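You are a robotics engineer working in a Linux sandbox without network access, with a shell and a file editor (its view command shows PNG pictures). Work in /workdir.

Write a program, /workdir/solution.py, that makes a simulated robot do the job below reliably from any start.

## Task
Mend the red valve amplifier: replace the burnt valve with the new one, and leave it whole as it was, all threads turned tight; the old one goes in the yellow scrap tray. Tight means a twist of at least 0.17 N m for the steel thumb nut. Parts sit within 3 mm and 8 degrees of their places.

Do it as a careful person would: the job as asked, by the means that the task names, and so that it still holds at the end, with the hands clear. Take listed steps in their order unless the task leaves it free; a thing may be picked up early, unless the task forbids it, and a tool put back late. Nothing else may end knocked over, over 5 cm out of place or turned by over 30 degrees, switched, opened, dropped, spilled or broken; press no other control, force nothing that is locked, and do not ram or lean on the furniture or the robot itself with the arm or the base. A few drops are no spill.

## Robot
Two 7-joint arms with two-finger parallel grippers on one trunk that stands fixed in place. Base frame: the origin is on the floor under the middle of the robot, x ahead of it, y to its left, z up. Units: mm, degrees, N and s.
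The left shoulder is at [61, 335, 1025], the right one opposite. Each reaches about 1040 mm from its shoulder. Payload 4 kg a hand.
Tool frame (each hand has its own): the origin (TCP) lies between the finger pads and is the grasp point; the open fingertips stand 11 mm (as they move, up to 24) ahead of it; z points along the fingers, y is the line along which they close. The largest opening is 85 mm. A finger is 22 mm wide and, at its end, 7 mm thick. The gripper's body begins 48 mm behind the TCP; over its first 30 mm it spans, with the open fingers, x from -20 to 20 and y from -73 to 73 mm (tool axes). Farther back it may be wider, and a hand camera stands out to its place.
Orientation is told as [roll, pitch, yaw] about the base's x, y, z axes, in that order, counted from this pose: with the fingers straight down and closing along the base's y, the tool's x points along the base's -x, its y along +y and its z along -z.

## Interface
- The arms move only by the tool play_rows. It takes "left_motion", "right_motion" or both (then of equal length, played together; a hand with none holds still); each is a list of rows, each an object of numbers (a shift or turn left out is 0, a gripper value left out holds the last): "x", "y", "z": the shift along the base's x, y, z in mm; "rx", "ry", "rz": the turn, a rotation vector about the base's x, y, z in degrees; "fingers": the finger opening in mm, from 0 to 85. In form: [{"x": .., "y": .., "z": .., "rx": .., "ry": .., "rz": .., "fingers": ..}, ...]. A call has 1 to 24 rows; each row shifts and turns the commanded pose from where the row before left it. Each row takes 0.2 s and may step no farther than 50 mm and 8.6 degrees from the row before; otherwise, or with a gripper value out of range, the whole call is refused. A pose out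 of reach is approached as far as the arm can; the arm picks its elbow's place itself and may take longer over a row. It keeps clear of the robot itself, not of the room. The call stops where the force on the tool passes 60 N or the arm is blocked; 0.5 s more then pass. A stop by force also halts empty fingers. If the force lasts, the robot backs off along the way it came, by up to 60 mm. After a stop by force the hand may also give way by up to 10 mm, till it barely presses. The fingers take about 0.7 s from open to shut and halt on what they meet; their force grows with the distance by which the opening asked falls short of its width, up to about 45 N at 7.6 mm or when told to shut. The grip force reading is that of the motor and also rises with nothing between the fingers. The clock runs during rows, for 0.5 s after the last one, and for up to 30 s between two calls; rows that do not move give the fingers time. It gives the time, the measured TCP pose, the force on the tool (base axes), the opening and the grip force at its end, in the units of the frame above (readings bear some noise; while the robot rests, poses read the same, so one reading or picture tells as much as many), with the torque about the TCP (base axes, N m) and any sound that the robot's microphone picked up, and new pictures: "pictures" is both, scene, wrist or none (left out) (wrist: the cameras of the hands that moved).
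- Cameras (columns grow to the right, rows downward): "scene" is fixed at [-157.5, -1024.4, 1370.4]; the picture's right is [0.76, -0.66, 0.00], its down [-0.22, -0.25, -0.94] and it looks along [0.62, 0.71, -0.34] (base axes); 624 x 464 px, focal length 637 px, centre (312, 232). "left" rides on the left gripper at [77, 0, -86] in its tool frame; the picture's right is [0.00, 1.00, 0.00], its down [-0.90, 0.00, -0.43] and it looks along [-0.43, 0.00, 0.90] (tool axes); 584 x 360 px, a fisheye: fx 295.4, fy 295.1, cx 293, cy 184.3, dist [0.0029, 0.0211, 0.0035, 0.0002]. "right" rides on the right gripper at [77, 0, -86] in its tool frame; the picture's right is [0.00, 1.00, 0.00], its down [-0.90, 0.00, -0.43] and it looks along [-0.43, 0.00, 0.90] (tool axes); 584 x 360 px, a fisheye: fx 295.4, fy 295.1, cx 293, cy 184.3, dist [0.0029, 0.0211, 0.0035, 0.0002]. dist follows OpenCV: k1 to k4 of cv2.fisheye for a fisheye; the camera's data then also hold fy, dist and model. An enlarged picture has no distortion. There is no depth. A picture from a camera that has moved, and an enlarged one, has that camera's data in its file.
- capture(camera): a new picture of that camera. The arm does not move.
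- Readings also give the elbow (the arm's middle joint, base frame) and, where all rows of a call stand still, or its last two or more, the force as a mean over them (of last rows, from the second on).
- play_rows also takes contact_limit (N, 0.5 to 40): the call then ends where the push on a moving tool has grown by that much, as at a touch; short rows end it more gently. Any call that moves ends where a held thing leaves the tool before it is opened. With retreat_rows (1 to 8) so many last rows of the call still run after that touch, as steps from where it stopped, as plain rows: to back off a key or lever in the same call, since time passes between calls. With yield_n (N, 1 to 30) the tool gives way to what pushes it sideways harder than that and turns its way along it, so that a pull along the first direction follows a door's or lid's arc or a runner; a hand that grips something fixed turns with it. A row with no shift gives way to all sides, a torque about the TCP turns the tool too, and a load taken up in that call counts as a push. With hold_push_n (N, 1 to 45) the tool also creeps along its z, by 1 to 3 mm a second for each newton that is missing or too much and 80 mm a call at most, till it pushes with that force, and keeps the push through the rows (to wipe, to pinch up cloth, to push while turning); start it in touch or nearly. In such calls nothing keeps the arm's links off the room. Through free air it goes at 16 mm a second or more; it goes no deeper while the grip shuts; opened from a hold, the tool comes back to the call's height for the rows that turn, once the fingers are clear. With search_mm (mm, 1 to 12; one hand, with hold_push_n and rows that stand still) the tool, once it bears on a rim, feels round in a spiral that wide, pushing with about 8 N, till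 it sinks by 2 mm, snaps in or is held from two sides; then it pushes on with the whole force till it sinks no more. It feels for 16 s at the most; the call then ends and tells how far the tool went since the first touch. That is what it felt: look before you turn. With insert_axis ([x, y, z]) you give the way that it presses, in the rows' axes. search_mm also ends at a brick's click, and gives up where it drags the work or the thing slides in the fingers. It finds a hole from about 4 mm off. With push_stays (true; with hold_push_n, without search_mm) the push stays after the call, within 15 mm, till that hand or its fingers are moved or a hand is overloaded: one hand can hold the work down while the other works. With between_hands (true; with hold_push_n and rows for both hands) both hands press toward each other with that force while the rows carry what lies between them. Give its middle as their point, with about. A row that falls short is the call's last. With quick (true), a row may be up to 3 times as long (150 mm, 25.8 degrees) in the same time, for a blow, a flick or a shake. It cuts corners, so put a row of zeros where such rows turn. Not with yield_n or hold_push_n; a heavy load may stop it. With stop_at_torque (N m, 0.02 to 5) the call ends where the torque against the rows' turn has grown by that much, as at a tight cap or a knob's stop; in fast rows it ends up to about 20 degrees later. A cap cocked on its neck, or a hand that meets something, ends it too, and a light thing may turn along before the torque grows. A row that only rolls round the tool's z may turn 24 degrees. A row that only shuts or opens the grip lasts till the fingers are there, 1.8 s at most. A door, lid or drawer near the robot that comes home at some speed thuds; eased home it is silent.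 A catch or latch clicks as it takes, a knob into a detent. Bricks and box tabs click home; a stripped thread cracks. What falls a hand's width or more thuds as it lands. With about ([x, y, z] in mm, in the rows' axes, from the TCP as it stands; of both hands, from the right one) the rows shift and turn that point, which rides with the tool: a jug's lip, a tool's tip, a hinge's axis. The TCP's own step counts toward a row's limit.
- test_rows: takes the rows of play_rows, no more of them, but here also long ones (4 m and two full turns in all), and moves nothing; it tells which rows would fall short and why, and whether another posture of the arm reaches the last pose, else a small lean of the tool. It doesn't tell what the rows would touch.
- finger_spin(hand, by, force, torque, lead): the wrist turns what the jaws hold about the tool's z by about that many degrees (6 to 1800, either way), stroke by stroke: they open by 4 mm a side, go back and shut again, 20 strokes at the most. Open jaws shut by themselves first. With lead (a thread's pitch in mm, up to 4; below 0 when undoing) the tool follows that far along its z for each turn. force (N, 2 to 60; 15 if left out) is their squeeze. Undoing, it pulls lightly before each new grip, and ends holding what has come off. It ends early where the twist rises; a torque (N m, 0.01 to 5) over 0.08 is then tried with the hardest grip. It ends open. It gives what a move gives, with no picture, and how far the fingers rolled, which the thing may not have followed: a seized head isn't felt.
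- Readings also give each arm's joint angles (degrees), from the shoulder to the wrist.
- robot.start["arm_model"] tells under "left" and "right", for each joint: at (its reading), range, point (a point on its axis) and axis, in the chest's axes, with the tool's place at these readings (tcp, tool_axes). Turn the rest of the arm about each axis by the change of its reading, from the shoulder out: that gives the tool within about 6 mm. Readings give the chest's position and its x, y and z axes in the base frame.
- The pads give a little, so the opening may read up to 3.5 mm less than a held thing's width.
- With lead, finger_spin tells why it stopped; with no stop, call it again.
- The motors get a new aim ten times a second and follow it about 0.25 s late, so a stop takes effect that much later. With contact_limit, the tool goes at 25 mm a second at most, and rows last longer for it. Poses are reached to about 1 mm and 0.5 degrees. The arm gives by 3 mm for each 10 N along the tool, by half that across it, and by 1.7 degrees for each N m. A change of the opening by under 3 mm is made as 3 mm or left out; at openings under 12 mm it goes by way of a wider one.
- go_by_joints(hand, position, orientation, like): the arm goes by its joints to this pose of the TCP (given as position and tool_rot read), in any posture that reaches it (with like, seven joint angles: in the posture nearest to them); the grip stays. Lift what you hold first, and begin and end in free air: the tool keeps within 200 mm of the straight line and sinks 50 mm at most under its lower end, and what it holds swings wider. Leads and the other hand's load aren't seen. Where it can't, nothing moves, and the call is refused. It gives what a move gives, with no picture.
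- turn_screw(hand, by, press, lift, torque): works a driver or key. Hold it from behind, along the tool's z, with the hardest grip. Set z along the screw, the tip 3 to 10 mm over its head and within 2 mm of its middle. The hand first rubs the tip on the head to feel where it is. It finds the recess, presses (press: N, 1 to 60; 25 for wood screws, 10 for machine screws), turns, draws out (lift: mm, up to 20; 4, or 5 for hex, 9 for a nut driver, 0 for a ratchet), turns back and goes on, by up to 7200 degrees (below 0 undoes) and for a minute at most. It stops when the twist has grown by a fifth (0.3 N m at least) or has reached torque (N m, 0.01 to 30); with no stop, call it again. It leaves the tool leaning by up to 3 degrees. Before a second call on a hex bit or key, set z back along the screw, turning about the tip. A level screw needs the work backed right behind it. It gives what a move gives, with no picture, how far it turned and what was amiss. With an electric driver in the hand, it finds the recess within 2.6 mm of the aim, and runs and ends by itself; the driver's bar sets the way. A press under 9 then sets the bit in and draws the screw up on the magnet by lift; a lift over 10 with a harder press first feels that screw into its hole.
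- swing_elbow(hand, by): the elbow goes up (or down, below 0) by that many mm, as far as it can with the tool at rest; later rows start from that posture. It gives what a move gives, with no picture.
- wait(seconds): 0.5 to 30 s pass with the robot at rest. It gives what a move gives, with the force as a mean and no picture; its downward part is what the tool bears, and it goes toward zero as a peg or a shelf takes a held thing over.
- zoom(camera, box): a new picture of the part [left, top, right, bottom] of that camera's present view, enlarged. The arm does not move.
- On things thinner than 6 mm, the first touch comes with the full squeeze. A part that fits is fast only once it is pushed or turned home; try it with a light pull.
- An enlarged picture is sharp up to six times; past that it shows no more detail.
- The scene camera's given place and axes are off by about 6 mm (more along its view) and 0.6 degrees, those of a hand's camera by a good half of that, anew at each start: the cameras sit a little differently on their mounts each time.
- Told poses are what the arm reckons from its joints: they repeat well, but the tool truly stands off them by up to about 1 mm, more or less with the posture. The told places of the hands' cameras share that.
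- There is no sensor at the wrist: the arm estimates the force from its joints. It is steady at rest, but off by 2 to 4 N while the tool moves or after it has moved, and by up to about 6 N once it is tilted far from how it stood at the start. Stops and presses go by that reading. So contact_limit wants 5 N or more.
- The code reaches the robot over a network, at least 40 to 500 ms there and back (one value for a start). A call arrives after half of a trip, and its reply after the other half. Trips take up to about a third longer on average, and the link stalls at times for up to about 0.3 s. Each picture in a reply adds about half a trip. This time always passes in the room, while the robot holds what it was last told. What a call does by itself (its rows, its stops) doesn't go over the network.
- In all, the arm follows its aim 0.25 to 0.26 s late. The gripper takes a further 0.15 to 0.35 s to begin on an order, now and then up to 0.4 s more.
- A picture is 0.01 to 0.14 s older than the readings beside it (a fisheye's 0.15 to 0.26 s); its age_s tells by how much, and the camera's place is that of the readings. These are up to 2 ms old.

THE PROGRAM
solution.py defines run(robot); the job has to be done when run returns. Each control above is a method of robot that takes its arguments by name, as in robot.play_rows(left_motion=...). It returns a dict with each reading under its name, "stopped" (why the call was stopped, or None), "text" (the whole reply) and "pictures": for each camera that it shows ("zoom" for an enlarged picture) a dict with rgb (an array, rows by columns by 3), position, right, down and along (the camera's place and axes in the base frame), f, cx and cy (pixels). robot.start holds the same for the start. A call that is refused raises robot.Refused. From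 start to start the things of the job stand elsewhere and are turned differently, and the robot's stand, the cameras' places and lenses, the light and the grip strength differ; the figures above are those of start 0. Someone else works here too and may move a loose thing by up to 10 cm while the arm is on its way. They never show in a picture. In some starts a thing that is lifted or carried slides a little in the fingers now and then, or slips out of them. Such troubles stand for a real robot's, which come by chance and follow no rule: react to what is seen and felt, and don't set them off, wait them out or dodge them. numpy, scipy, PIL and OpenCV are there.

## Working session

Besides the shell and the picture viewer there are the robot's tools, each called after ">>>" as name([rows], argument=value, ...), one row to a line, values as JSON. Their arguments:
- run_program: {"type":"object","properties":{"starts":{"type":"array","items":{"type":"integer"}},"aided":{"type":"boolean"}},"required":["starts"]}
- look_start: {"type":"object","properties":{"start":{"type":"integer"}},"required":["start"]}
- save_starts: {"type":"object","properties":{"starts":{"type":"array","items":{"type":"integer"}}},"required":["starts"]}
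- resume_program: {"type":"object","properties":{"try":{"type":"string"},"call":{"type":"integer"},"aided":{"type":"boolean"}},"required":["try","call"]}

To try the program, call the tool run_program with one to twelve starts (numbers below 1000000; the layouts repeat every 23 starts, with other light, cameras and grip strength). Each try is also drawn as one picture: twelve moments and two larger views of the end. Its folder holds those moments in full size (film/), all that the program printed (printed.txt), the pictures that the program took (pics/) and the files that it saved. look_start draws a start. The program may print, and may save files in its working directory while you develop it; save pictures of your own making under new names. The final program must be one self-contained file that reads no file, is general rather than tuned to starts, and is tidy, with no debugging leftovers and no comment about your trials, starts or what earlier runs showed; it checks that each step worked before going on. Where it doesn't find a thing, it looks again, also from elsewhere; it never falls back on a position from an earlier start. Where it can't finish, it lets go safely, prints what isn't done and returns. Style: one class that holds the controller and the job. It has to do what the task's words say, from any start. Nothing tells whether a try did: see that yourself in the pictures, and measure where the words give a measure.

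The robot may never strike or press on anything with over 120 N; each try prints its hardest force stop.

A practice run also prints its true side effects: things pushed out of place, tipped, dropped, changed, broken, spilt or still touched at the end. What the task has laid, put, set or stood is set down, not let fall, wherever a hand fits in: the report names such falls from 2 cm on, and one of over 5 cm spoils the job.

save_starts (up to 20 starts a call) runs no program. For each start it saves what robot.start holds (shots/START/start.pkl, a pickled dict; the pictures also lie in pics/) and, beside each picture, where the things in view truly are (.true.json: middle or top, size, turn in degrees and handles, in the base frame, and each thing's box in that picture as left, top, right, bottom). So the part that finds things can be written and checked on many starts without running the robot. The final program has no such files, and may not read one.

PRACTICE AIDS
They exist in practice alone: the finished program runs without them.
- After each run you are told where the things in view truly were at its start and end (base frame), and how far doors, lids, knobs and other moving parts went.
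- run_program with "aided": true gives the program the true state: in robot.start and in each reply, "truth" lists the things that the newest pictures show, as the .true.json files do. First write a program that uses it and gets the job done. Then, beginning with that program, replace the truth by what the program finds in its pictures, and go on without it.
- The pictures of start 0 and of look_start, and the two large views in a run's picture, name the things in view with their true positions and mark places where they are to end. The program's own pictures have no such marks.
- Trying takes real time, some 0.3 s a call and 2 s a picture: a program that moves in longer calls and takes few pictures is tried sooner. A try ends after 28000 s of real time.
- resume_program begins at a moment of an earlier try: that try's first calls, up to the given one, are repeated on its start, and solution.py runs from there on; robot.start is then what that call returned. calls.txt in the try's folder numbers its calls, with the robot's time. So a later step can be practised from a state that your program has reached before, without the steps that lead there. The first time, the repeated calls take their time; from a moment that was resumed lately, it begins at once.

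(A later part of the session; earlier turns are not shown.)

```bash
cd /workdir && ls && cat build.sh && wc -l src/* dev/* && cat src/p0_head* src/p1_geometry*
```

```text
__pycache__
build.sh
dev
dv.py
mont.py
pics
runs
shots
solution.py
src
start0
sv.py
tools_layout.py
v.py
#!/bin/bash
# build.sh            -> final ; build.sh dev [LAST] [RESUME]
cd /workdir
cat src/p0_head.py src/p1_geometry.py src/p2_parts.py src/p3_vision.py src/p4_job.py > solution.py
if [ "$1" = dev ]; then cat dev/hooks.py >> solution.py; echo "LAST = ${2:-None}" >> solution.py; if [ -n "$3" ]; then echo "RESUME = '/workdir/runs/$3.pkl'" >> solution.py; else echo "RESUME = None" >> solution.py; fi; [ -f dev/extra.py ] && cat dev/extra.py >> solution.py; fi
python -m py_compile solution.py && wc -l solution.py
   25 src/p0_head.py
  107 src/p1_geometry.py
   68 src/p2_parts.py
  273 src/p3_vision.py
  755 src/p4_job.py
   96 dev/base.py
   97 dev/collect.py
   57 dev/dry.py
   19 dev/e1.py
   20 dev/e10.py
    8 dev/e11.py
   11 dev/e2.py
    9 dev/e3.py
   17 dev/e4.py
   24 dev/e5.py
   17 dev/e6.py
   55 dev/e7.py
   12 dev/e8.py
   13 dev/e9.py
  103 dev/hooks.py
   39 dev/off.py
    5 dev/pre.py
 1830 total
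"""Mends the valve amplifier.

The thumb nuts and the guard come off and are parked on the table, the burnt valve is laid in the
scrap tray, the new one is pushed into the socket, and guard and nuts go back on. Things are found
by laying the edges of their shapes onto the pictures of the hands' cameras. Units: mm, degrees, N.
"""
from collections import namedtuple
from types import SimpleNamespace

import cv2
import numpy as np
from numpy.linalg import inv, norm
from scipy import ndimage
from scipy.spatial.transform import Rotation

HANDS = ('right', 'left')
DOWN = np.diag([-1., 1., -1.])
ROW_KEYS = ('x', 'y', 'z', 'rx', 'ry', 'rz')
ROW_TURN = 7.5
UPPER_ARM, FOREARM, WRIST, STRETCH = 421, 314.5, 309.5, 728
JOINT_SIGNS = {'left': (-1, 1, 1, 1, 1, 1, 1), 'right': (1, 1, -1, 1, -1, 1, -1)}
MOUNT_DOUBT = (4, 4, 4, .4, .4, .4)
POSE_DOUBT = (.5, .5, .5, .1, .1, .1)
SEEN, SURE = .5, .65

# ---------------------------------------------------------------- geometry
# A pose is a 4 x 4 matrix; the helpers also take stacks of poses.

def frame(rotation=np.eye(3), position=(0, 0, 0)):
    rotation, position = np.asarray(rotation, float), np.asarray(position, float)
    pose = np.zeros(np.broadcast_shapes(rotation.shape[:-2], position.shape[:-1]) + (4, 4))
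    pose[..., :3, :3], pose[..., :3, 3], pose[..., 3, 3] = rotation, position, 1
    return pose


def shift(x=0, y=0, z=0):
    return frame(position=np.stack(np.broadcast_arrays(x, y, z), -1))


def turn(axis, degrees):
    """A turn about 'x', 'y' or 'z'."""
    angle = np.radians(degrees)
    pose = frame(position=np.zeros(np.shape(angle) + (3,)))
    i, j = {'x': (1, 2), 'y': (2, 0), 'z': (0, 1)}[axis]
    pose[..., i, i] = pose[..., j, j] = np.cos(angle)
    pose[..., j, i], pose[..., i, j] = np.sin(angle), -np.sin(angle)
    return pose


def nudge(six):
    """A small motion: three shifts in mm and a rotation vector in degrees."""
    return frame(Rotation.from_rotvec(six[3:], degrees=True).as_matrix(), six[:3])


def place(pose, points):
    return np.asarray(points, float) @ np.swapaxes(pose[..., :3, :3], -1, -2) + (
        pose[..., :3, 3] if pose.ndim == 2 else pose[..., None, :3, 3])


def where(pose):
    return pose[..., :3, 3]


def between(a, b):
    """The shift and the rotation vector, in base axes, that lead from a to b."""
    rotation = Rotation.from_matrix(b[:3, :3] @ a[:3, :3].T)
    return np.r_[where(b) - where(a), rotation.as_rotvec(degrees=True)]


def heading(vector):
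    return np.degrees(np.arctan2(vector[..., 1], vector[..., 0]))


def tilt(pose):
    """How far the z axis of a pose is from upright."""
    return np.degrees(np.arccos(np.clip(pose[..., 2, 2], -1, 1)))


def wrapped(degrees):
    return (degrees + 180) % 360 - 180


def pointing(azimuth, lean, roll):
    """The tool leaning out of straight down toward an azimuth; roll 180 has the camera on top."""
    return turn('z', azimuth) @ turn('y', -np.asarray(lean)) @ frame(DOWN) @ turn('z', roll)


def combinations(*ranges):
    return [values.ravel() for values in np.meshgrid(*ranges, indexing='ij')]


def sweep(a, b, step, extra_roll=0):
    """Poses from a to b: the tool's z swings the shortest way while the tool rolls about it."""
    swing = Rotation.align_vectors([b[:3, 2]], [a[:3, 2]])[0]
    rest = (swing.as_matrix() @ a[:3, :3]).T @ b[:3, :3]
    roll = heading(rest[:, 0])
    roll -= 360 * extra_roll * (1 if roll > 0 else -1)
    angle = np.hypot(np.degrees(swing.magnitude()), roll)
    count = int(np.ceil(max(norm(where(b) - where(a)) / step, angle / ROW_TURN, 1)))
    part = np.arange(1, count + 1) / count
    rotation = Rotation.from_rotvec(np.outer(part, swing.as_rotvec())).as_matrix() @ a[:3, :3]
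    return frame(rotation, where(a) + np.outer(part, where(b) - where(a))) @ turn('z', part * roll)


def as_rows(start, poses):
    steps = [between(a, b) for a, b in zip([start, *poses[:-1]], poses)]
    return [dict(zip(ROW_KEYS, map(float, step))) for step in steps]


def posture(hand, shoulder, poses, swivel):
    """Joint angles for tool poses, with the elbow swung outward from the top by swivel degrees.

    Also gives the distance from the shoulder to the wrist, and the elbow's place."""
    side = 1 if hand == 'left' else -1
    span = where(poses) - WRIST * poses[..., :3, 2] - shoulder
    stretch = norm(span, axis=-1, keepdims=True)
    along = span / stretch
    outward = np.cross([0, 0, 1], along)
    outward /= norm(outward, axis=-1, keepdims=True)
    upward = np.cross(along, outward)
    ahead = np.clip((UPPER_ARM ** 2 - FOREARM ** 2 + stretch ** 2) / (2 * stretch), -UPPER_ARM, UPPER_ARM - 1)
    swivel = np.radians(swivel)
    upper = ahead * along + np.sqrt(UPPER_ARM ** 2 - ahead ** 2) * (
        np.cos(swivel) * upward + side * np.sin(swivel) * outward)
    link, angles = frame(), []
    for direction in upper, span - upper, poses[..., :3, 2]:
        local = np.einsum('...ji,...j->...i', link[..., :3, :3], direction)
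        bend = np.degrees(np.arctan2(norm(local[..., :2], axis=-1), local[..., 2]))
        link = link @ turn('z', heading(local)) @ turn('y', bend)
        angles += [heading(local), bend]
    angles.append(heading(np.einsum('...ji,...j->...i', link[..., :3, :3], poses[..., :3, 0])) + 180)
    return wrapped(np.stack(angles, -1) * JOINT_SIGNS[hand]), stretch[..., 0], shoulder + upper
```

```bash
cd /workdir && cat src/p2_parts* src/p3_vision*
```

```text
# ---------------------------------------------------------------- the parts
# A solid stands upright in its thing's frame. It has a middle, half widths, and a rounding of its
# corners and of its top; it shows the edges of its top, foot and sides that 'tfs' names.
Solid = namedtuple('Solid', 'x y a b foot top shows corner dome', defaults=('', 0, 0))
# A kind of thing has grips (tool poses in its frame), spins that leave it the same, and stances
# in which it rests on a level surface, each with the height at which its outline then lies.
Kind = namedtuple('Kind', 'solids middle size stances grips spins width lift', defaults=(None,) * 4)
# An aim names the poses to which a thing may go, the hands and grips that may take it there, and each goal's worth.
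Aim = namedtuple('Aim', 'goals hands grips worth', defaults=(0,))


def cylinder(x, y, radius, foot, top, shows='', dome=0):
    return Solid(x, y, radius, radius, foot, top, shows, radius, dome)


def moved(solids, pose):
    x, y, z = where(pose)
    return [part._replace(x=part.x + x, y=part.y + y, foot=part.foot + z, top=part.top + z) for part in solids]


def headings(step, span=360):
    return turn('z', np.arange(0, span, step))


def lying(radius, length):
    return shift(z=radius) @ headings(10) @ turn('y', 90) @ shift(z=-length / 2), radius


def grips(heights, depth, leans, azimuths=(0,)):
    """Tool poses that have a point of the thing's axis between the pads, depth ahead of the tool's origin."""
    height, lean, azimuth, roll = combinations(heights, leans, azimuths, (0, 180))
    return shift(z=height) @ pointing(azimuth, lean, roll) @ shift(z=-depth)


TABLE_HEIGHT, CHASSIS_HEIGHT, TRAY_FLOOR = 750, 46, 4
STUD_X, STUD_HEIGHT, FLANGE = 126, 14, 3
SOCKET, IN_HOLDER = shift(46, 0, 1.5), shift(z=14)
THREAD, STROKE, TIGHT = 5, 68, .2

CHASSIS = Solid(0, 35.5, 159.6, 83.8, -CHASSIS_HEIGHT, -1, 't')
AMPLIFIER = Kind(
    [CHASSIS, Solid(-10, -54, 95, 9, -36, -10), cylinder(-8, 88, 12, 0, 52),
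     Solid(76, 90.5, 43, 12.4, 0, 51, 't'), Solid(76, 90, 33, 23, 0, 44),
     Solid(-85.7, 90.5, 35, 12.4, 0, 43, 't'), Solid(-86, 90, 27, 23, 0, 37),
     cylinder(-STUD_X, 0, 2.5, 0, STUD_HEIGHT), cylinder(STUD_X, 0, 2.5, 0, STUD_HEIGHT),
     cylinder(-20, 0, 11.5, 0, 62), cylinder(-60, 0, 11.5, 0, 62), cylinder(46, 0, 17, 0, 11)],
    (0, 35, 0), 200, [(shift(z=CHASSIS_HEIGHT) @ headings(4), CHASSIS_HEIGHT)])
GUARD = Kind(
    [Solid(0, 0, 88.4, 27.7, 0, 88, 'ts'), Solid(0, 0, 142, 18, 0, FLANGE, 't')],
    (0, 0, 50), 145, [(headings(5, 180), 88)], grips([74], 4, (-30, -15, 0, 15, 30)), headings(360), 56, 100)
NUT = Kind(
    [cylinder(0, 0, 12.6, 6, 16, 'tfs'), cylinder(0, 0, 6.5, 0, 6, 'f'), cylinder(0, 0, 2.4, 0, 16, 'tf')],
    (0, 0, 8), 20, [(headings(360), 16), lying(12, 22), (shift(z=5) @ headings(15) @ turn('y', 50), 15),
                    (shift(z=16)[None] @ turn('x', 180), 10)],
    np.r_[grips([8], 18, [0]), grips([11], 17, (45, 135))], headings(15), 24, 50)
VALVE = Kind(
    [cylinder(0, 0, 15.9, 11, 28.2, 'tfs'), cylinder(0, 0, 14.9, 28.2, 79, 'ts', 14.9),
     cylinder(0, 0, 9.2, 0, 11, 's')],
    (0, 0, 39.5), 45, [lying(15.5, 79), (headings(360), 28)], grips((45, 52), 16, range(0, 91, 15)), headings(15), 30, 60)
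HOLDER = Kind(
    [Solid(0, 0, 27.6, 27.6, 0, 25, 't')],
    (0, 0, 20), 45, [(headings(8, 90), 25)], grips([18], 12, (-20, 0, 20), (0, 90)), headings(360), 55, 40)
TRAY = Kind(
    [Solid(0, 0, 62, 72, 0, TRAY_FLOOR)] + [Solid(x, 0, 1.3, 66, 0, 30, 't') for x in (-61.2, 61.2)]
    + [Solid(0, y, 56, 1.3, 0, 30, 't') for y in (-71.2, 71.2)],
    (0, 0, 20), 100, [(headings(5, 180), 30)])


# ---------------------------------------------------------------- shapes

def distance(solids, points):
    """The signed distance from points to the nearest of the solids, all in one frame."""
    nearest = np.full(points.shape[:-1], np.inf, np.float32)
    x, y, z = np.moveaxis(points.astype(np.float32), -1, 0)
    for part in solids:
        across, along = abs(x - part.x) - (part.a - part.corner), abs(y - part.y) - (part.b - part.corner)
        wall = np.hypot(across.clip(0), along.clip(0)) + np.maximum(across, along).clip(None, 0)
        wall = wall - part.corner + part.dome
        end = np.maximum(part.foot - z, z - part.top + part.dome)
        gap = np.hypot(wall.clip(0), end.clip(0)) + np.maximum(wall, end).clip(None, 0) - part.dome
        nearest = np.minimum(nearest, gap)
    return nearest


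def edges(part, eye):
    """The rims and the outline of a solid as seen from an eye, as pairs of end points."""
    arc = np.linspace(0, 90, 8 if part.corner else 1) + np.arange(0, 360, 90)[:, None]
    signs = np.array([[1, 1], [-1, 1], [-1, -1], [1, -1]])[:, None]
    ring = signs * [part.a - part.corner, part.b - part.corner] + [part.x, part.y]
    ring = (ring + part.corner * np.stack([np.cos(np.radians(arc)), np.sin(np.radians(arc))], -1)).reshape(-1, 2)
    ring = ring[norm(np.roll(ring, -1, 0) - ring, axis=1) > .01]
    side = np.roll(ring, -1, 0) - ring
    facing = ((eye[:2] - ring) * side[:, ::-1] * [1, -1]).sum(1) > 0
    upright = (facing != np.roll(facing, 1)) | (part.corner == 0)
    foot, top = (np.c_[ring, np.full(len(ring), z)] for z in (part.foot, part.top - part.dome))
    loops = [foot, top]
    if part.dome:
        centre = np.array([part.x, part.y, part.top - part.dome])
        near = part.dome / norm(eye - centre)
        toward = Rotation.align_vectors([eye - centre], [[0, 0, 1]])[0]
        circle = turn('z', np.arange(0, 360, 12))[:, :3, 0] * np.sqrt(1 - near ** 2) + [0, 0, near]
        loops[1] = centre + part.dome * toward.apply(circle)
    lines = {'t': np.stack([loops[1], np.roll(loops[1], -1, 0)], 1),
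             'f': np.stack([loops[0], np.roll(loops[0], -1, 0)], 1),
             's': np.stack([foot[upright], top[upright]], 1)}
    return np.concatenate([lines[kind] for kind in part.shows])


def samples(solids, eye, count):
    """Points along the edges of each solid that the solids do not hide, and the edges' directions."""
    found = []
    for lines in filter(len, (edges(part, eye) for part in solids if part.shows)):
        length = norm(lines[:, 1] - lines[:, 0], axis=1)
        ends = np.cumsum(length)
        marks = np.arange(.5, ends[-1], max(ends[-1] / count, 1))
        index = np.searchsorted(ends, marks)
        directions = (lines[index, 1] - lines[index, 0]) / length[index, None]
        found.append(np.c_[lines[index, 1] - directions * (ends[index] - marks)[:, None], directions])
    points, directions = np.hsplit(np.concatenate(found), 2)
    shown = ~hidden(solids, points, eye) & (distance(solids, points) > -.3)
    return points[shown], directions[shown]


def hidden(solids, points, eye):
    rays = eye - points
    rays /= norm(rays, axis=1, keepdims=True)
    steps = np.r_[1, 2, 3.5, 5:30:3, 32:130:7]
    return (distance(solids, points[:, None] + rays[:, None] * steps[:, None]) < -.35).any(1)


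def body_points(solids):
    """Points that fill the solids."""
    found = []
    for part in solids:
        limits = (part.x - part.a, part.x + part.a), (part.y - part.b, part.y + part.b), (part.foot, part.top)
        points = np.transpose(combinations(*(np.linspace(a, b, int((b - a) / 22) + 3) for a, b in limits)))
        found.append(points[distance([part], points) < .1])
    return np.concatenate(found)


def hand_spheres(width):
    """The gripper with its camera and the wrist as spheres in the tool frame: x, y, z, radius."""
    half, tip = width / 2, fingertip(width)
    side = [(x, half + 3.75, tip - back, 3.75) for x in (-7.5, 0, 7.5) for back in (3.5, 10, 17)]
    side += [(x, half + y, tip, 0) for x in (-11, 11) for y in (.5, 7)]
    side += [(x, half + y, tip - back, r) for x in (-5, 5) for y, back, r in ((7, 26, 7), (9, 38, 9))]
    side += [(x, y, z, 12) for x in (-7, 7) for y, z in
             ((half + 20, tip - 52), (half / 2 + 38, -48), (55, -68), (25, -48), (35, -68))]
    middle = [(0, 0, -68, 20), (0, 0, -100, 42), (0, 0, -130, 46), (0, 0, -160, 52), (0, 0, -200, 50),
              (0, 0, -250, 55), (0, 0, -WRIST, 62), (82, 0, -96, 26), (60, 0, -125, 28), (40, 0, -150, 32)]
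    return np.concatenate([side, np.multiply(side, [1, -1, 1, 1]), middle])


def fingertip(width):
    """How far the fingertips stand ahead of the tool's origin."""
    return np.sqrt(57.5 ** 2 - (width / 2 - 5.5) ** 2) - 33


# ---------------------------------------------------------------- pictures

def pixels(lens, points):
    """Where points, given in the camera's frame, show in its picture."""
    x, y, z = np.moveaxis(points, -1, 0)
    if lens.get('dist') is None:
        scale = 1 / np.maximum(z, 1)
    else:
        off_axis = np.hypot(x, y) + 1e-6
        angle = np.arctan2(off_axis, z)
        scale = angle * np.polyval([*lens['dist'][::-1], 1], angle ** 2) / off_axis
    return np.stack([lens['cx'] + lens['f'] * x * scale, lens['cy'] + lens.get('fy', lens['f']) * y * scale], -1)


def lookup(image, uv):
    """The image's values at any array of pixel places; 0 outside of it."""
    flat = uv.reshape(-1, 2).astype(np.float32) - .5
    grid = np.resize(flat, (len(flat) // 2048 + 1, 2048, 2))
    values = cv2.remap(image, grid, None, cv2.INTER_LINEAR)
    return values.reshape(-1, image.shape[2])[:len(flat)].reshape(uv.shape[:-1] + image.shape[2:])


def inside(view, uv, border):
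    return ((uv > border) & (uv < np.array(view.image.shape[1::-1]) - border)).all(-1)


def edge_field(image):
    """The direction of the edges as a double angle, about 1 long on clear ones."""
    smooth = np.log(cv2.GaussianBlur(image, (0, 0), 1.2) + 12)
    gx, gy = (cv2.Sobel(smooth, -1, *order) / 8 for order in ((1, 0), (0, 1)))
    field = np.dstack([(gx ** 2 - gy ** 2).sum(2), 2 * (gx * gy).sum(2)])
    return field / (norm(field, axis=2, keepdims=True) + .04 ** 2)


def edge_offsets(image, uv, normals, reach):
    """How far along its normal each point lies from the likeliest edge, and how clear that edge is."""
    span = int(np.clip(reach * 1.5, 3, 60))
    steps = np.arange(-span - 2., span + 3)
    lines = uv[:, None] + steps[:, None] * normals[:, None]
    left, right = (lookup(image, lines + side * normals[:, None, ::-1] * [1, -1]) for side in (-1.2, 1.2))
    profile = (left + right) / 2
    slope = norm(profile[:, 2:] - profile[:, :-2], axis=2) / 2
    askew = norm(left - right, axis=2)[:, 2:-2] / 2.4
    before, peak, after = slope[:, :-2], slope[:, 1:-1], slope[:, 2:]
    contrast = (peak - 1.5 * askew).clip(0) / (norm(profile[:, 2:-2], axis=2) + 40)
    clear = contrast ** 2 / (contrast ** 2 + .015 ** 2) * (peak >= before) * (peak > after)
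    offsets = steps[2:-2] + (after - before) / np.maximum(4 * peak - 2 * before - 2 * after, 1e-3) * (clear > 0)
    best = np.argmax(clear * contrast ** .25 * np.exp(-(offsets / reach) ** 2), 1)
    return offsets[np.arange(len(uv)), best], clear[np.arange(len(uv)), best]


def camera_pose(picture):
    return frame(np.c_[picture['right'], picture['down'], picture['along']], picture['position'])


def as_view(picture, mount, spheres):
    """A picture made ready for measuring, with a mask of what the robot's own spheres leave free."""
    pose = camera_pose(picture) @ mount
    free = np.ones(picture['rgb'].shape[:2] + (1,), np.float32)
    centres = place(inv(pose), spheres[:, :3])
    for centre, radius in zip(centres, spheres[:, 3] + 3):
        if centre[2] > radius + 15:
            toward = Rotation.align_vectors([centre], [[0, 0, 1]])[0]
            rim = centre + toward.apply(turn('z', np.arange(0, 360, 30))[:, :3, 0]) * radius
            cv2.fillConvexPoly(free, pixels(picture, rim).clip(-5000, 5000).astype(np.int32), 0)
    return SimpleNamespace(lens=picture, pose=pose, free=free, fields={}, image=picture['rgb'].astype(np.float32))


def image_of(view, points):
    return pixels(view.lens, place(inv(view.pose), points))


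def sight(view, solids, pose, others):
    """A view with the edge points of solids that it shows and the edges' directions, in the base frame."""
    eye = where(view.pose)
    points, directions = samples(solids, place(inv(pose), eye), 100)
    points, directions = place(pose, points), directions @ pose[:3, :3].T
    uv = image_of(view, points)
    shown = inside(view, uv, 8) & (lookup(view.free, uv)[:, 0] > .9)
    for other in others:
        local = inv(other.pose)
        shown &= ~hidden(other.kind.solids, place(local, points), place(local, eye))
    return view, points[shown], directions[shown]


def normals_in_picture(tangents):
    return tangents[..., ::-1] * [1, -1] / (norm(tangents, axis=-1, keepdims=True) + 1e-9)


def agreement(view, uv, normals, blur):
    """How well the picture's edges run across the normals, for each row of pixel places."""
    if blur not in view.fields:
        view.fields[blur] = cv2.GaussianBlur(edge_field(view.image) * view.free, (0, 0), blur)
    x, y = normals.T
    return lookup(view.fields[blur], uv).reshape(len(uv), -1) @ np.c_[x * x - y * y, 2 * x * y].ravel()


def align(sights, about, doubt, search, mount_doubt=(0,) * 6):
    """Lay edge points onto the edges in their pictures, from up to search mm off.

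    The points move together, about a frame and by about the doubt of each of its six freedoms; each
    view may move a little, and all of them with their camera on its mount. Gives the points' motion,
    the camera's motion, and for each view the share of its points that then lie on an edge."""
    doubts = np.array([doubt, mount_doubt] + [POSE_DOUBT] * len(sights), float)
    guess = np.zeros(doubts.shape)

    def project(view, points, values):
        return pixels(view.lens, place(inv(view.pose @ nudge(values[6:])) @ about @ nudge(values[:6]) @ inv(about), points))

    for stage, reach in enumerate([search, 3, 3, 2, 1.5, 1, 1]):
        table = []
        for number, (view, points, directions) in enumerate(sights):
            shares = np.zeros((2, len(doubts)))
            shares[0, 0] = shares[1, 1] = shares[1, 2 + number] = 1
            values = (shares @ (guess * doubts)).ravel()
            uv = project(view, points, values)
            normals = normals_in_picture(project(view, points + directions, values) - uv)
            scale = view.lens['f'] / norm(where(about) - where(view.pose))
            window = max(scale * (reach if stage else 3), 1.5)
            if stage:
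                offsets, clear = edge_offsets(view.image, uv, normals, window)
            else:
                blur = max(1, round(scale))
                shifts = np.transpose(combinations(*[np.arange(-reach * scale, reach * scale, blur)] * 2))
                best = np.argmax(agreement(view, uv + shifts[:, None], normals, blur))
                offsets, clear = normals @ shifts[best], np.ones(len(uv))
            slopes = [((project(view, points, values + .01 * unit) - uv) * normals).sum(1) / .01 for unit in np.eye(12)]
            slopes = np.einsum('kin,kp,pi->npi', np.reshape(slopes, (2, 6, -1)), shares, doubts)
            table.append(np.c_[slopes.reshape(len(uv), -1) / window, offsets / window, clear, 0 * clear + number])
        table = np.concatenate(table)
        slopes, (offsets, clear, number) = table[:, :-3], table[:, -3:].T
        step = np.zeros(guess.size)
        for width in (1, .7, .5, .35, .25) if stage else (10,):
            weighted = slopes.T * clear / (1 + ((offsets - slopes @ step) / width) ** 2) ** 2
            step = np.linalg.solve(weighted @ slopes + np.eye(guess.size), weighted @ offsets - guess.ravel())
        guess += step.reshape(-1, 6)
    motions = list(map(nudge, guess * doubts))
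    hits = clear * (abs(offsets - slopes @ step) < .7)
    support = [hits[number == k].mean() for k in range(len(sights))]
    return about @ motions[0] @ inv(about), motions[1], np.array(support)


def chart(centre, radius, height, cell):
    """A square grid of points on a level plane."""
    steps = np.arange(-radius, radius + cell, cell)
    return np.dstack(np.broadcast_arrays(centre[0] + steps, centre[1] + steps[:, None], height))


def from_above(view, grid):
    """A view redrawn on a grid, and where it shows that grid."""
    uv = image_of(view, grid)
    return lookup(view.image, uv), lookup(view.free, uv)[..., 0] * inside(view, uv, 5)


def tints(view, grid):
    """For a grid: where a view shows it, its brightness, and the logarithms of red to green and green to blue."""
    picture, shown = from_above(view, grid)
    red, green, blue = np.moveaxis(np.log(picture + 5), 2, 0)
    return shown > .9, picture.max(2), red - green, green - blue


def seek(kind, stances, height, views, centre, radius):
    """The poses near a centre at which a kind's outline at some height fits the views best."""
    cell, half = max(kind.size / 35, 1), min(kind.size, 35) + 5
    grid = chart(centre, radius + half * cell, height, cell)
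    pictures, shown = zip(*(from_above(view, grid) for view in views))
    field = sum(edge_field(picture) * part[..., None] for picture, part in zip(pictures, shown))
    field = cv2.GaussianBlur(field / np.maximum(sum(shown), 1)[..., None], (0, 0), 1)
    scores = []
    for stance in stances:
        points, directions = samples(kind.solids, place(inv(stance), [0, 0, 5000]), 300)
        points, (x, y, _) = place(stance, points), stance[:3, :3] @ directions.T
        level = abs(points[:, 2] - height) < 10
        template = np.zeros((2 * half + 1, 2 * half + 1, 2), np.float32)
        columns, rows = np.round(points[level, :2] / cell + half).astype(int).T
        template[rows, columns] = np.c_[y * y - x * x, -2 * x * y][level]
        scores.append(cv2.matchTemplate(field, template, cv2.TM_CCORR) / (norm(template, axis=2).sum() + 1))
    scores = np.array(scores)
    peaks = np.argwhere(scores == ndimage.maximum_filter(scores, (5, 9, 9), mode='wrap'))
    peaks = peaks[np.argsort(-scores[tuple(peaks.T)])[:40]]
    return [shift(*grid[row + half, column + half, :2]) @ stances[k] for k, row, column in peaks]
```

```bash
cd /workdir && sed -n 1,400p src/p4_job.py
```

```text
def middle(thing):
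    return place(thing.pose, thing.kind.middle)


class Repair:
    """Moves the arms, keeps track of the things on the table, and does the job step by step.

    A step that goes wrong raises RuntimeError, and is then begun again from how things stand."""

    def __init__(self, robot):
        self.robot = robot
        self.state = dict(robot.start)
        self.heard = ''
        self.shoulders = {hand: np.add(self.state['arm_model'][hand]['point'][1], self.state['chest position'])
                          for hand in HANDS}
        self.lenses = {hand: robot.start['pictures'][hand] for hand in HANDS}
        self.cameras = {hand: inv(self.tool(hand)) @ camera_pose(self.lenses[hand]) for hand in HANDS}
        self.mounts = {hand: frame() for hand in HANDS}
        self.hands, self.hand, self.held, self.grip = HANDS, None, None, None
        self.table, self.ground, self.margins, self.outline = TABLE_HEIGHT, None, None, None
        self.things = []
        self.amplifier = self.add('amplifier', AMPLIFIER, frame(), True)
        self.guard = self.add('guard', GUARD, frame(), True)
        self.nuts = [self.add(f'{side} thumb nut', NUT, shift(x, 0, FLANGE), True)
                     for side, x in (('right', STUD_X), ('left', -STUD_X))]
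        self.burnt = self.add('burnt valve', VALVE, SOCKET, True)
        self.new = self.add('new valve', VALVE, SOCKET)
        self.holder = self.add('valve holder', HOLDER)
        self.tray = self.add('scrap tray', TRAY)

    def add(self, name, kind, seat=None, seated=False, pose=None):
        thing = SimpleNamespace(name=name, kind=kind, seat=seat, seated=seated, pose=pose,
                                hand=None, origin=None, doubted=np.inf, strokes=0)
        self.things.append(thing)
        return thing

    def others(self, *but):
        return [thing for thing in self.things if thing.pose is not None and not any(thing is one for one in but)]

    # ------------------------------------------------------------ reach and room

    def tool(self, hand):
        rotation = Rotation.from_euler('xyz', self.state[hand + '_tool_rot'], degrees=True)
        return frame(rotation.as_matrix() @ DOWN, self.state[hand + '_position'])

    def nearest_hand(self, point):
        return min(self.hands, key=lambda hand: norm(point - self.shoulders[hand]))

    def ease(self, hand, poses):
        """How far the arm stays from its limits at tool poses; below 0 where it does not reach."""
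        margins = []
        for swivel in 5, 40:
            joints, stretch, _ = posture(hand, self.shoulders[hand], poses, swivel)
            twist, bend, roll = np.moveaxis(joints[..., 4:], -1, 0)
            margins += [STRETCH - stretch, stretch - 330, 140 - abs(twist), 3 * (112 - bend), 3 * (bend - 12),
                        168 - abs(roll)]
        return np.min(margins, 0)

    def within_reach(self, hand, poses):
        """The poses, drawn toward the shoulder as far as the arm's length asks."""
        span = where(poses) - WRIST * poses[..., :3, 2] - self.shoulders[hand]
        level = norm(span[..., :2], axis=-1)
        excess = np.maximum(0, level - np.sqrt(np.maximum(STRETCH ** 2 - span[..., 2] ** 2, 1)))
        return frame(position=-span * [1, 1, 0] * (excess / level)[..., None]) @ poses

    def gap(self, points, things):
        gaps = [distance(thing.kind.solids, place(inv(thing.pose), points)) for thing in things]
        return np.min(gaps + [np.full(points.shape[:-1], 1000.)], 0)

    def room(self, poses, spheres, slack=0):
        """How far spheres that ride with the tool stay from all else; the table counts as slack farther."""
        centres = place(poses, spheres[:, :3])
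        gaps = np.minimum(self.gap(centres, self.others(self.held)), centres[..., 2] - self.table + slack)
        return (gaps - spheres[:, 3]).min(-1)

    def load(self, hand):
        """The hand and what it holds as spheres in the tool's frame."""
        spheres = hand_spheres(self.state[hand + '_width'])
        if self.held is None:
            return spheres
        points = place(inv(self.grip), body_points(self.held.kind.solids))
        return np.r_[spheres, np.c_[points, np.zeros(len(points))]]

    def merit(self, hand, poses, kind):
        """How well the open hand can come down to each of the tool poses; -inf where it cannot."""
        ease = np.minimum(self.ease(hand, poses), self.ease(hand, shift(z=kind.lift) @ poses))
        room = np.where(ease > 0, 8., 0)
        for height in 0, 12, 30:
            open_ = room > 1
            if open_.any():
                room[open_] = np.minimum(room[open_], self.room(
                    shift(z=height) @ poses[open_], hand_spheres(kind.width + 12), 4))
        return np.where(room > 1, np.minimum(ease, 30) / 30 + room / 4 + tilt(poses) / 120, -np.inf)

    # ------------------------------------------------------------ moving

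    def call(self, control, **arguments):
        reply = getattr(self.robot, control)(**arguments)
        self.state.update(reply)
        self.heard += str(reply.get('heard', ''))
        if self.held is not None:
            thing = self.held
            thing.pose = self.tool(self.hand) @ inv(self.grip)
            if self.state[self.hand + '_width'] < thing.kind.width * .55:
                self.held = None
                if norm((middle(thing) - place(thing.origin, thing.kind.middle))[:2]) < 20:
                    thing.pose = thing.origin
                else:
                    thing.pose = shift(z=self.surface(middle(thing)) + 15 - middle(thing)[2]) @ thing.pose
                raise RuntimeError(f'the {thing.name} slipped out of the fingers')
        return reply

    def play(self, rows, **options):
        """Play rows with the hand in use; gives the reason of a stop."""
        for first in range(0, len(rows), 24):
            stopped = self.call('play_rows', **{self.hand + '_motion': rows[first:first + 24]}, **options)['stopped']
            if stopped:
                return stopped

    def here(self):
        return self.tool(self.hand)

    def fingers(self, opening):
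        self.play([{'fingers': float(opening)}, {}])

    def glide(self, goal, step=30, **options):
        return self.play(as_rows(self.here(), sweep(self.here(), goal, step)) + [{}], **options)

    def settle(self, goal):
        for _ in range(3):
            error = between(self.here(), goal)
            if norm(error[:3]) < .6 and norm(error[3:]) < .4:
                break
            self.glide(goal)

    def descend(self, goal, step):
        """Go down to a goal or to a touch; a stop that proves to be no touch is passed."""
        for _ in range(4):
            height = self.here()[2, 3]
            if not self.glide(goal, step, contact_limit=7) or height - self.here()[2, 3] < 1.5:
                break
        return self.here()[2, 3] - goal[2, 3]

    def rise(self, height, step=20):
        self.glide(self.within_reach(self.hand, shift(z=height) @ self.here()), step)

    def use(self, hand):
        """Make a hand the one in use, with the other one out of the way."""
        if self.hand not in (None, hand):
            self.travel(self.rest(self.hand))
        self.hand = hand

    def rest(self, hand):
        x, y, _ = self.shoulders[hand]
        return shift(x + 480, y * 1.4, self.table + 270) @ pointing(np.sign(y) * 15, 20, 180)

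    def jump(self, goal):
        """Go to a pose by the joints, into the arm's easiest posture."""
        like = posture(self.hand, self.shoulders[self.hand], goal, 20)[0]
        angles = Rotation.from_matrix(goal[:3, :3] @ DOWN).as_euler('xyz', degrees=True)
        self.call('go_by_joints', hand=self.hand, position=where(goal).tolist(), orientation=angles.tolist(),
                  like=like.tolist())

    def route(self, goal, level, extra_roll):
        """The legs of a way up to a level, across and down to a goal."""
        start = self.here()
        corners = [start] + [shift(z=max(0, level - pose[2, 3])) @ pose for pose in (start, goal)] + [goal]
        legs = [sweep(a, b, 35, extra_roll * (number == 1)) for number, (a, b) in enumerate(zip(corners, corners[1:]))]
        return [self.within_reach(self.hand, leg) for leg in legs]

    def way(self, goal):
        """Rows that lead to a pose by the lowest way that is clear, or None where the arm cannot follow them."""
        spheres, start = self.load(self.hand), self.here()
        ends = np.minimum(self.room(np.array([start, goal]), spheres), 8) - 3
        for extra_roll in 0, 1:
            for level in np.arange(min(start[2, 3], goal[2, 3]), self.table + 400, 20):
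                legs = self.route(goal, level, extra_roll)
                needs = ends[0], 16, ends[1]
                if all(self.room(leg, spheres).min() > need for leg, need in zip(legs, needs)):
                    break
            poses = np.concatenate(legs)
            trial = as_rows(start, poses[::-(len(poses) // 24 + 1)][::-1])
            if 'short' not in self.robot.test_rows(**{self.hand + '_motion': trial})['text']:
                return [row for begin, leg in zip([start, legs[0][-1], legs[1][-1]], legs)
                        for row in as_rows(begin, leg) + [{}]] + [{}]

    def contorted(self):
        """Whether the shoulder or the wrist has bent over backward."""
        angles = self.state[self.hand + '_joint angles']
        return min(angles[1], angles[5]) < 0

    def travel(self, goal):
        """Go to a pose along a clear way, or else high over everything by the joints."""
        rows = self.way(goal)
        stopped = rows and self.play(rows)
        if not stopped and (not rows or self.contorted()):
            up, across, _ = self.route(goal, self.table + 290, 0)
            self.glide(up[-1])
            self.jump(across[-1])
            stopped = self.glide(goal)
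        if stopped or norm(where(self.here()) - where(goal)) > 15:
            raise RuntimeError(f'the {self.hand} hand did not get there: {stopped}')

    # ------------------------------------------------------------ looking

    def picture(self, target=None, span=None):
        """A view from the hand in use: the whole one, or one enlarged to a span round a target."""
        hand, tool = self.hand, self.here()
        if span is None:
            picture = self.call('capture', camera=hand)['pictures'][hand]
        else:
            lens, point = self.lenses[hand], place(inv(tool @ self.cameras[hand]), target)
            size = np.array(lens['rgb'].shape[1::-1])
            half = min(lens['f'] * np.arctan(span / norm(point)), size[1] / 2 - 2)
            centre = np.clip(pixels(lens, point), half + 1, size - half - 1)
            picture = self.call('zoom', camera=hand, box=[*(centre - half).tolist(), *(centre + half).tolist()])
            picture = picture['pictures']['zoom']
        spheres = hand_spheres(self.state[hand + '_width'])
        return as_view(picture, self.mounts[hand], np.c_[place(tool, spheres[:, :3]), spheres[:, 3]])

    def look(self, hand, target, span, side=0, roll=0, whole=False):
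        """A view of a target from one side, with the hand leaning so that its shadow falls short."""
        hand = self.hand if self.held else hand
        self.use(hand)
        if not self.held and self.state[hand + '_width'] < 80:
            self.fingers(85)
        azimuth, lean, back = combinations(range(-90, 91, 15), range(20, 71, 5), range(0, 161, 40))
        poses = shift(*target) @ pointing(heading(target - self.shoulders[hand]) + azimuth, lean, 180 + roll)
        poses = poses @ shift(z=-back - np.clip(1.5 * span, 150, 300))
        cost = abs(azimuth - side) / 30 + abs(lean - 35) / 10 + back / 50 + 100 * (self.ease(hand, poses) < 5)
        for index in np.argsort(cost)[:80]:
            if cost[index] < 100 and self.room(poses[index], self.load(hand)) > 25:
                self.travel(poses[index])
                return self.picture(target, None if whole else span)
        raise RuntimeError(f'the {hand} hand cannot look there')

    def looks(self, hand, target, span):
        return [self.look(hand, target, span, side, side) for side in (-30, 30)]

    def base(self, point):
        """The thing on which another one would rest at a point; None on the bare table."""
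        for thing in self.amplifier, self.tray:
            if thing.pose is not None:
                x, y, _ = place(inv(thing.pose), point)
                floor = thing.kind.solids[0]
                if abs(x - floor.x) < floor.a and abs(y - floor.y) < floor.b:
                    return thing

    def surface(self, point):
        base = self.base(point)
        return base.pose[2, 3] + max(base.kind.solids[0].top, 0) if base else self.table

    def assembly(self, thing):
        """The things that go with a thing, and the kind that they make together."""
        if thing is not self.amplifier:
            return [thing], thing.kind
        parts = [part for part in self.things if part.seated]
        return parts, AMPLIFIER._replace(solids=[solid for part in parts for solid in moved(part.kind.solids, part.seat)])

    def fitted(self, kind, pose, views, others, doubt=(8, 8, .5, 0, 0, 8), about=None):
        """How well the views bear out a pose, and that pose laid onto them."""
        for search in max(kind.size / 16, 5 if about is None else 12), 1:
            sights = [sight(view, kind.solids, pose, others) for view in views]
            if min(len(points) for _, points, _ in sights) < 25:
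                return 0, pose
            centre = shift(*np.concatenate([points for _, points, _ in sights]).mean(0))
            motion, _, support = align(sights, centre if about is None else about, doubt, search)
            pose = motion @ pose
            if support.mean() < .3:
                break
        return support.mean(), pose

    def spot(self, thing, views, centre, radius):
        """Find a thing near a centre in views; tells whether it is there."""
        parts, kind = self.assembly(thing)
        others = self.others(*parts)
        fits = [(0, None) if thing.pose is None else self.fitted(kind, thing.pose, views, others)]
        if thing.origin is not None and self.base(middle(thing)) is self.amplifier:
            fits += [self.fitted(kind, shift(z=z) @ thing.pose, views, others, (8, 8, 2, 3, 3, 8)) for z in (-7, 7, 14)]
        if max(support for support, _ in fits) < SURE:
            surfaces = {self.table} | {self.surface(point) for point in chart(centre, radius, 0, 25).reshape(-1, 3)}
            for surface in surfaces if kind.grips is not None else [self.table]:
                for stances, height in kind.stances:
                    poses = seek(kind, shift(z=surface) @ stances, surface + height, views, centre, radius)
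                    poses = [pose for pose in poses if self.plausible(kind, pose, surface, others)]
                    fits += [self.fitted(kind, pose, views, others) for pose in poses[:5]]
        support, pose = max(fits, key=lambda fit: fit[0])
        if support < SEEN:
            return False
        for part in parts:
            part.pose = pose @ part.seat if thing is self.amplifier else pose
        return True

    def plausible(self, kind, pose, surface, others):
        """Whether a thing could rest at a pose: on the table, on that surface, and within nothing else."""
        centre = place(pose, kind.middle)
        if self.outline is not None and cv2.pointPolygonTest(self.outline, centre[:2].tolist(), False) < 0:
            return False
        if kind.grips is not None and abs(self.surface(centre) - surface) > 2:
            return False
        return self.gap(place(pose, body_points(kind.solids)), others).min() > -6

    def scan(self, thing, hand, centre, radius, focus=None):
        """Look for a thing from two sides; the new valve is sought together with its holder."""
        hand = hand or self.nearest_hand(centre)
        if focus is not None:
            return self.spot(thing, self.looks(hand, place(thing.pose, focus), 110), middle(thing), radius)
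        if thing is not self.new:
            return self.spot(thing, self.looks(hand, centre, radius + thing.kind.size), centre, radius)
        views = self.looks(hand, centre, max(radius + VALVE.size, 100))
        last, self.new.pose = self.new.pose, None
        self.spot(self.holder, views, centre, max(radius, 90))
        support, pose = self.fitted(VALVE, self.holder.pose @ IN_HOLDER, views, self.others())
        self.new.pose = pose if support > SEEN else last
        return self.spot(self.new, views, centre, radius)

    def locate(self, thing, hand=None, focus=None, hint=None):
        """Find a thing afresh: where it was, then round about, and at last all over the table."""
        last = thing.pose
        if last is not None:
            hint = middle(thing)
            if self.scan(thing, hand, hint, 25, focus):
                return
        areas = chart(hint, 600, self.table + 20, 200).reshape(-1, 3)
        areas = [area for area in sorted(areas, key=lambda area: norm(area - hint)) if self.worth_a_look(area)]
        for area in [hint] + areas:
            if self.scan(thing, None, area, 130) and self.scan(thing, hand, middle(thing), 25, focus):
                return
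            thing.pose = last
        raise RuntimeError(f'the {thing.name} is nowhere to be seen')

    def worth_a_look(self, point):
        near = norm(point - self.shoulders[self.nearest_hand(point)]) < 950 and point[0] > 250
        return near and (self.margins is None or self.margin(chart(point, 80, 0, 40)).max() > 15)

    def check(self, thing, target):
        """Make sure, from where the hand is, that a thing has not been moved; one doubt at a place is enough."""
        parts, kind = self.assembly(thing)
        view = self.picture(target, min(kind.size + 20, 130))
        support, pose = self.fitted(kind, thing.pose, [view], self.others(*parts))
        drift = norm(place(pose, kind.middle) - middle(thing))
        if (support < .35 or drift > 6) and norm(thing.doubted - middle(thing)) > 5:
            thing.doubted = middle(thing)
            raise RuntimeError(f'the {thing.name} seems to have been moved')

    def inspect(self):
        """Measure how the held thing sits in the fingers."""
        thing, tool = self.held, self.here()
        view = self.picture(middle(thing), thing.kind.size + 20)
        support, pose = self.fitted(thing.kind, thing.pose, [view], [], (3, .2, 2, .3, 3, .3), tool @ shift(z=14))
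        if support > SEEN:
            thing.pose, self.grip = pose, inv(pose) @ tool

    # ------------------------------------------------------------ getting to know the table

    def survey(self):
        grid = chart((650, 0), 900, self.table + CHASSIS_HEIGHT, 10)
        redness = 0
        for picture in self.robot.start['pictures'].values():
            shown, bright, red, yellow = tints(as_view(picture, frame(), np.zeros((0, 4))), grid)
            redness += ndimage.gaussian_filter(1. * (shown & (bright > 50) & (red > .55) & (red > 2 * yellow)), 15)
        hint = grid[np.unravel_index(np.argmax(redness), redness.shape)]
        reach = {hand: norm(hint - self.shoulders[hand]) for hand in HANDS}
        self.hands = [hand for hand in HANDS if reach[hand] < min(reach.values()) + 250]
        for self.hand in self.hands:
            self.jump(self.rest(self.hand))
        self.hand = None
        self.locate(self.amplifier, hint=hint)
        views = []
        for hand in sorted(self.hands, key=lambda hand: hand != self.hand):
            ends = [nut for nut in self.nuts if self.nearest_hand(middle(nut)) == hand]
            self.calibrate(hand, middle(min(self.nuts, key=lambda nut: norm(middle(nut) - self.shoulders[hand]))))
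            for nut in ends:
                for beyond, side in (1.5, -20), (3.2, 20):
                    target = place(self.amplifier.pose, [nut.seat[0, 3] * beyond, 70, -CHASSIS_HEIGHT])
                    views.append(self.look(hand, target, 200, side, whole=True))
        tray = self.map_table(views)
        self.locate(self.tray, hint=tray)
        self.locate(self.holder, hint=place(self.amplifier.pose, [310, 40, 20 - CHASSIS_HEIGHT]))
        self.locate(self.new, hint=middle(self.holder))

    def calibrate(self, hand, target):
        """Learn how a camera sits on its hand, from views of the amplifier all round a target."""
        parts, kind = self.assembly(self.amplifier)
        views = [self.look(hand, target, 115, side, roll) for side, roll in ((-45, -80), (0, 0), (45, 80))]
        sights = [sight(view, kind.solids, self.amplifier.pose, []) for view in views]
        motion, mount, support = align(sights, shift(*target), (10, 10, 1, 0, 0, 3), 14, MOUNT_DOUBT)
        if support.min() < SEEN:
            raise RuntimeError('the amplifier is not where it was')
        self.mounts[hand] = self.mounts[hand] @ mount
        for part in parts:
            part.pose = motion @ part.pose
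        self.table = self.amplifier.pose[2, 3] - CHASSIS_HEIGHT

    def map_table(self, views):
        """Note where the table is bare and where cloth lies; gives the place that looks most like the tray."""
        self.ground = chart(middle(self.amplifier), 900, self.table, 5)
        near = norm(self.ground - middle(self.amplifier), axis=2) < 450
```

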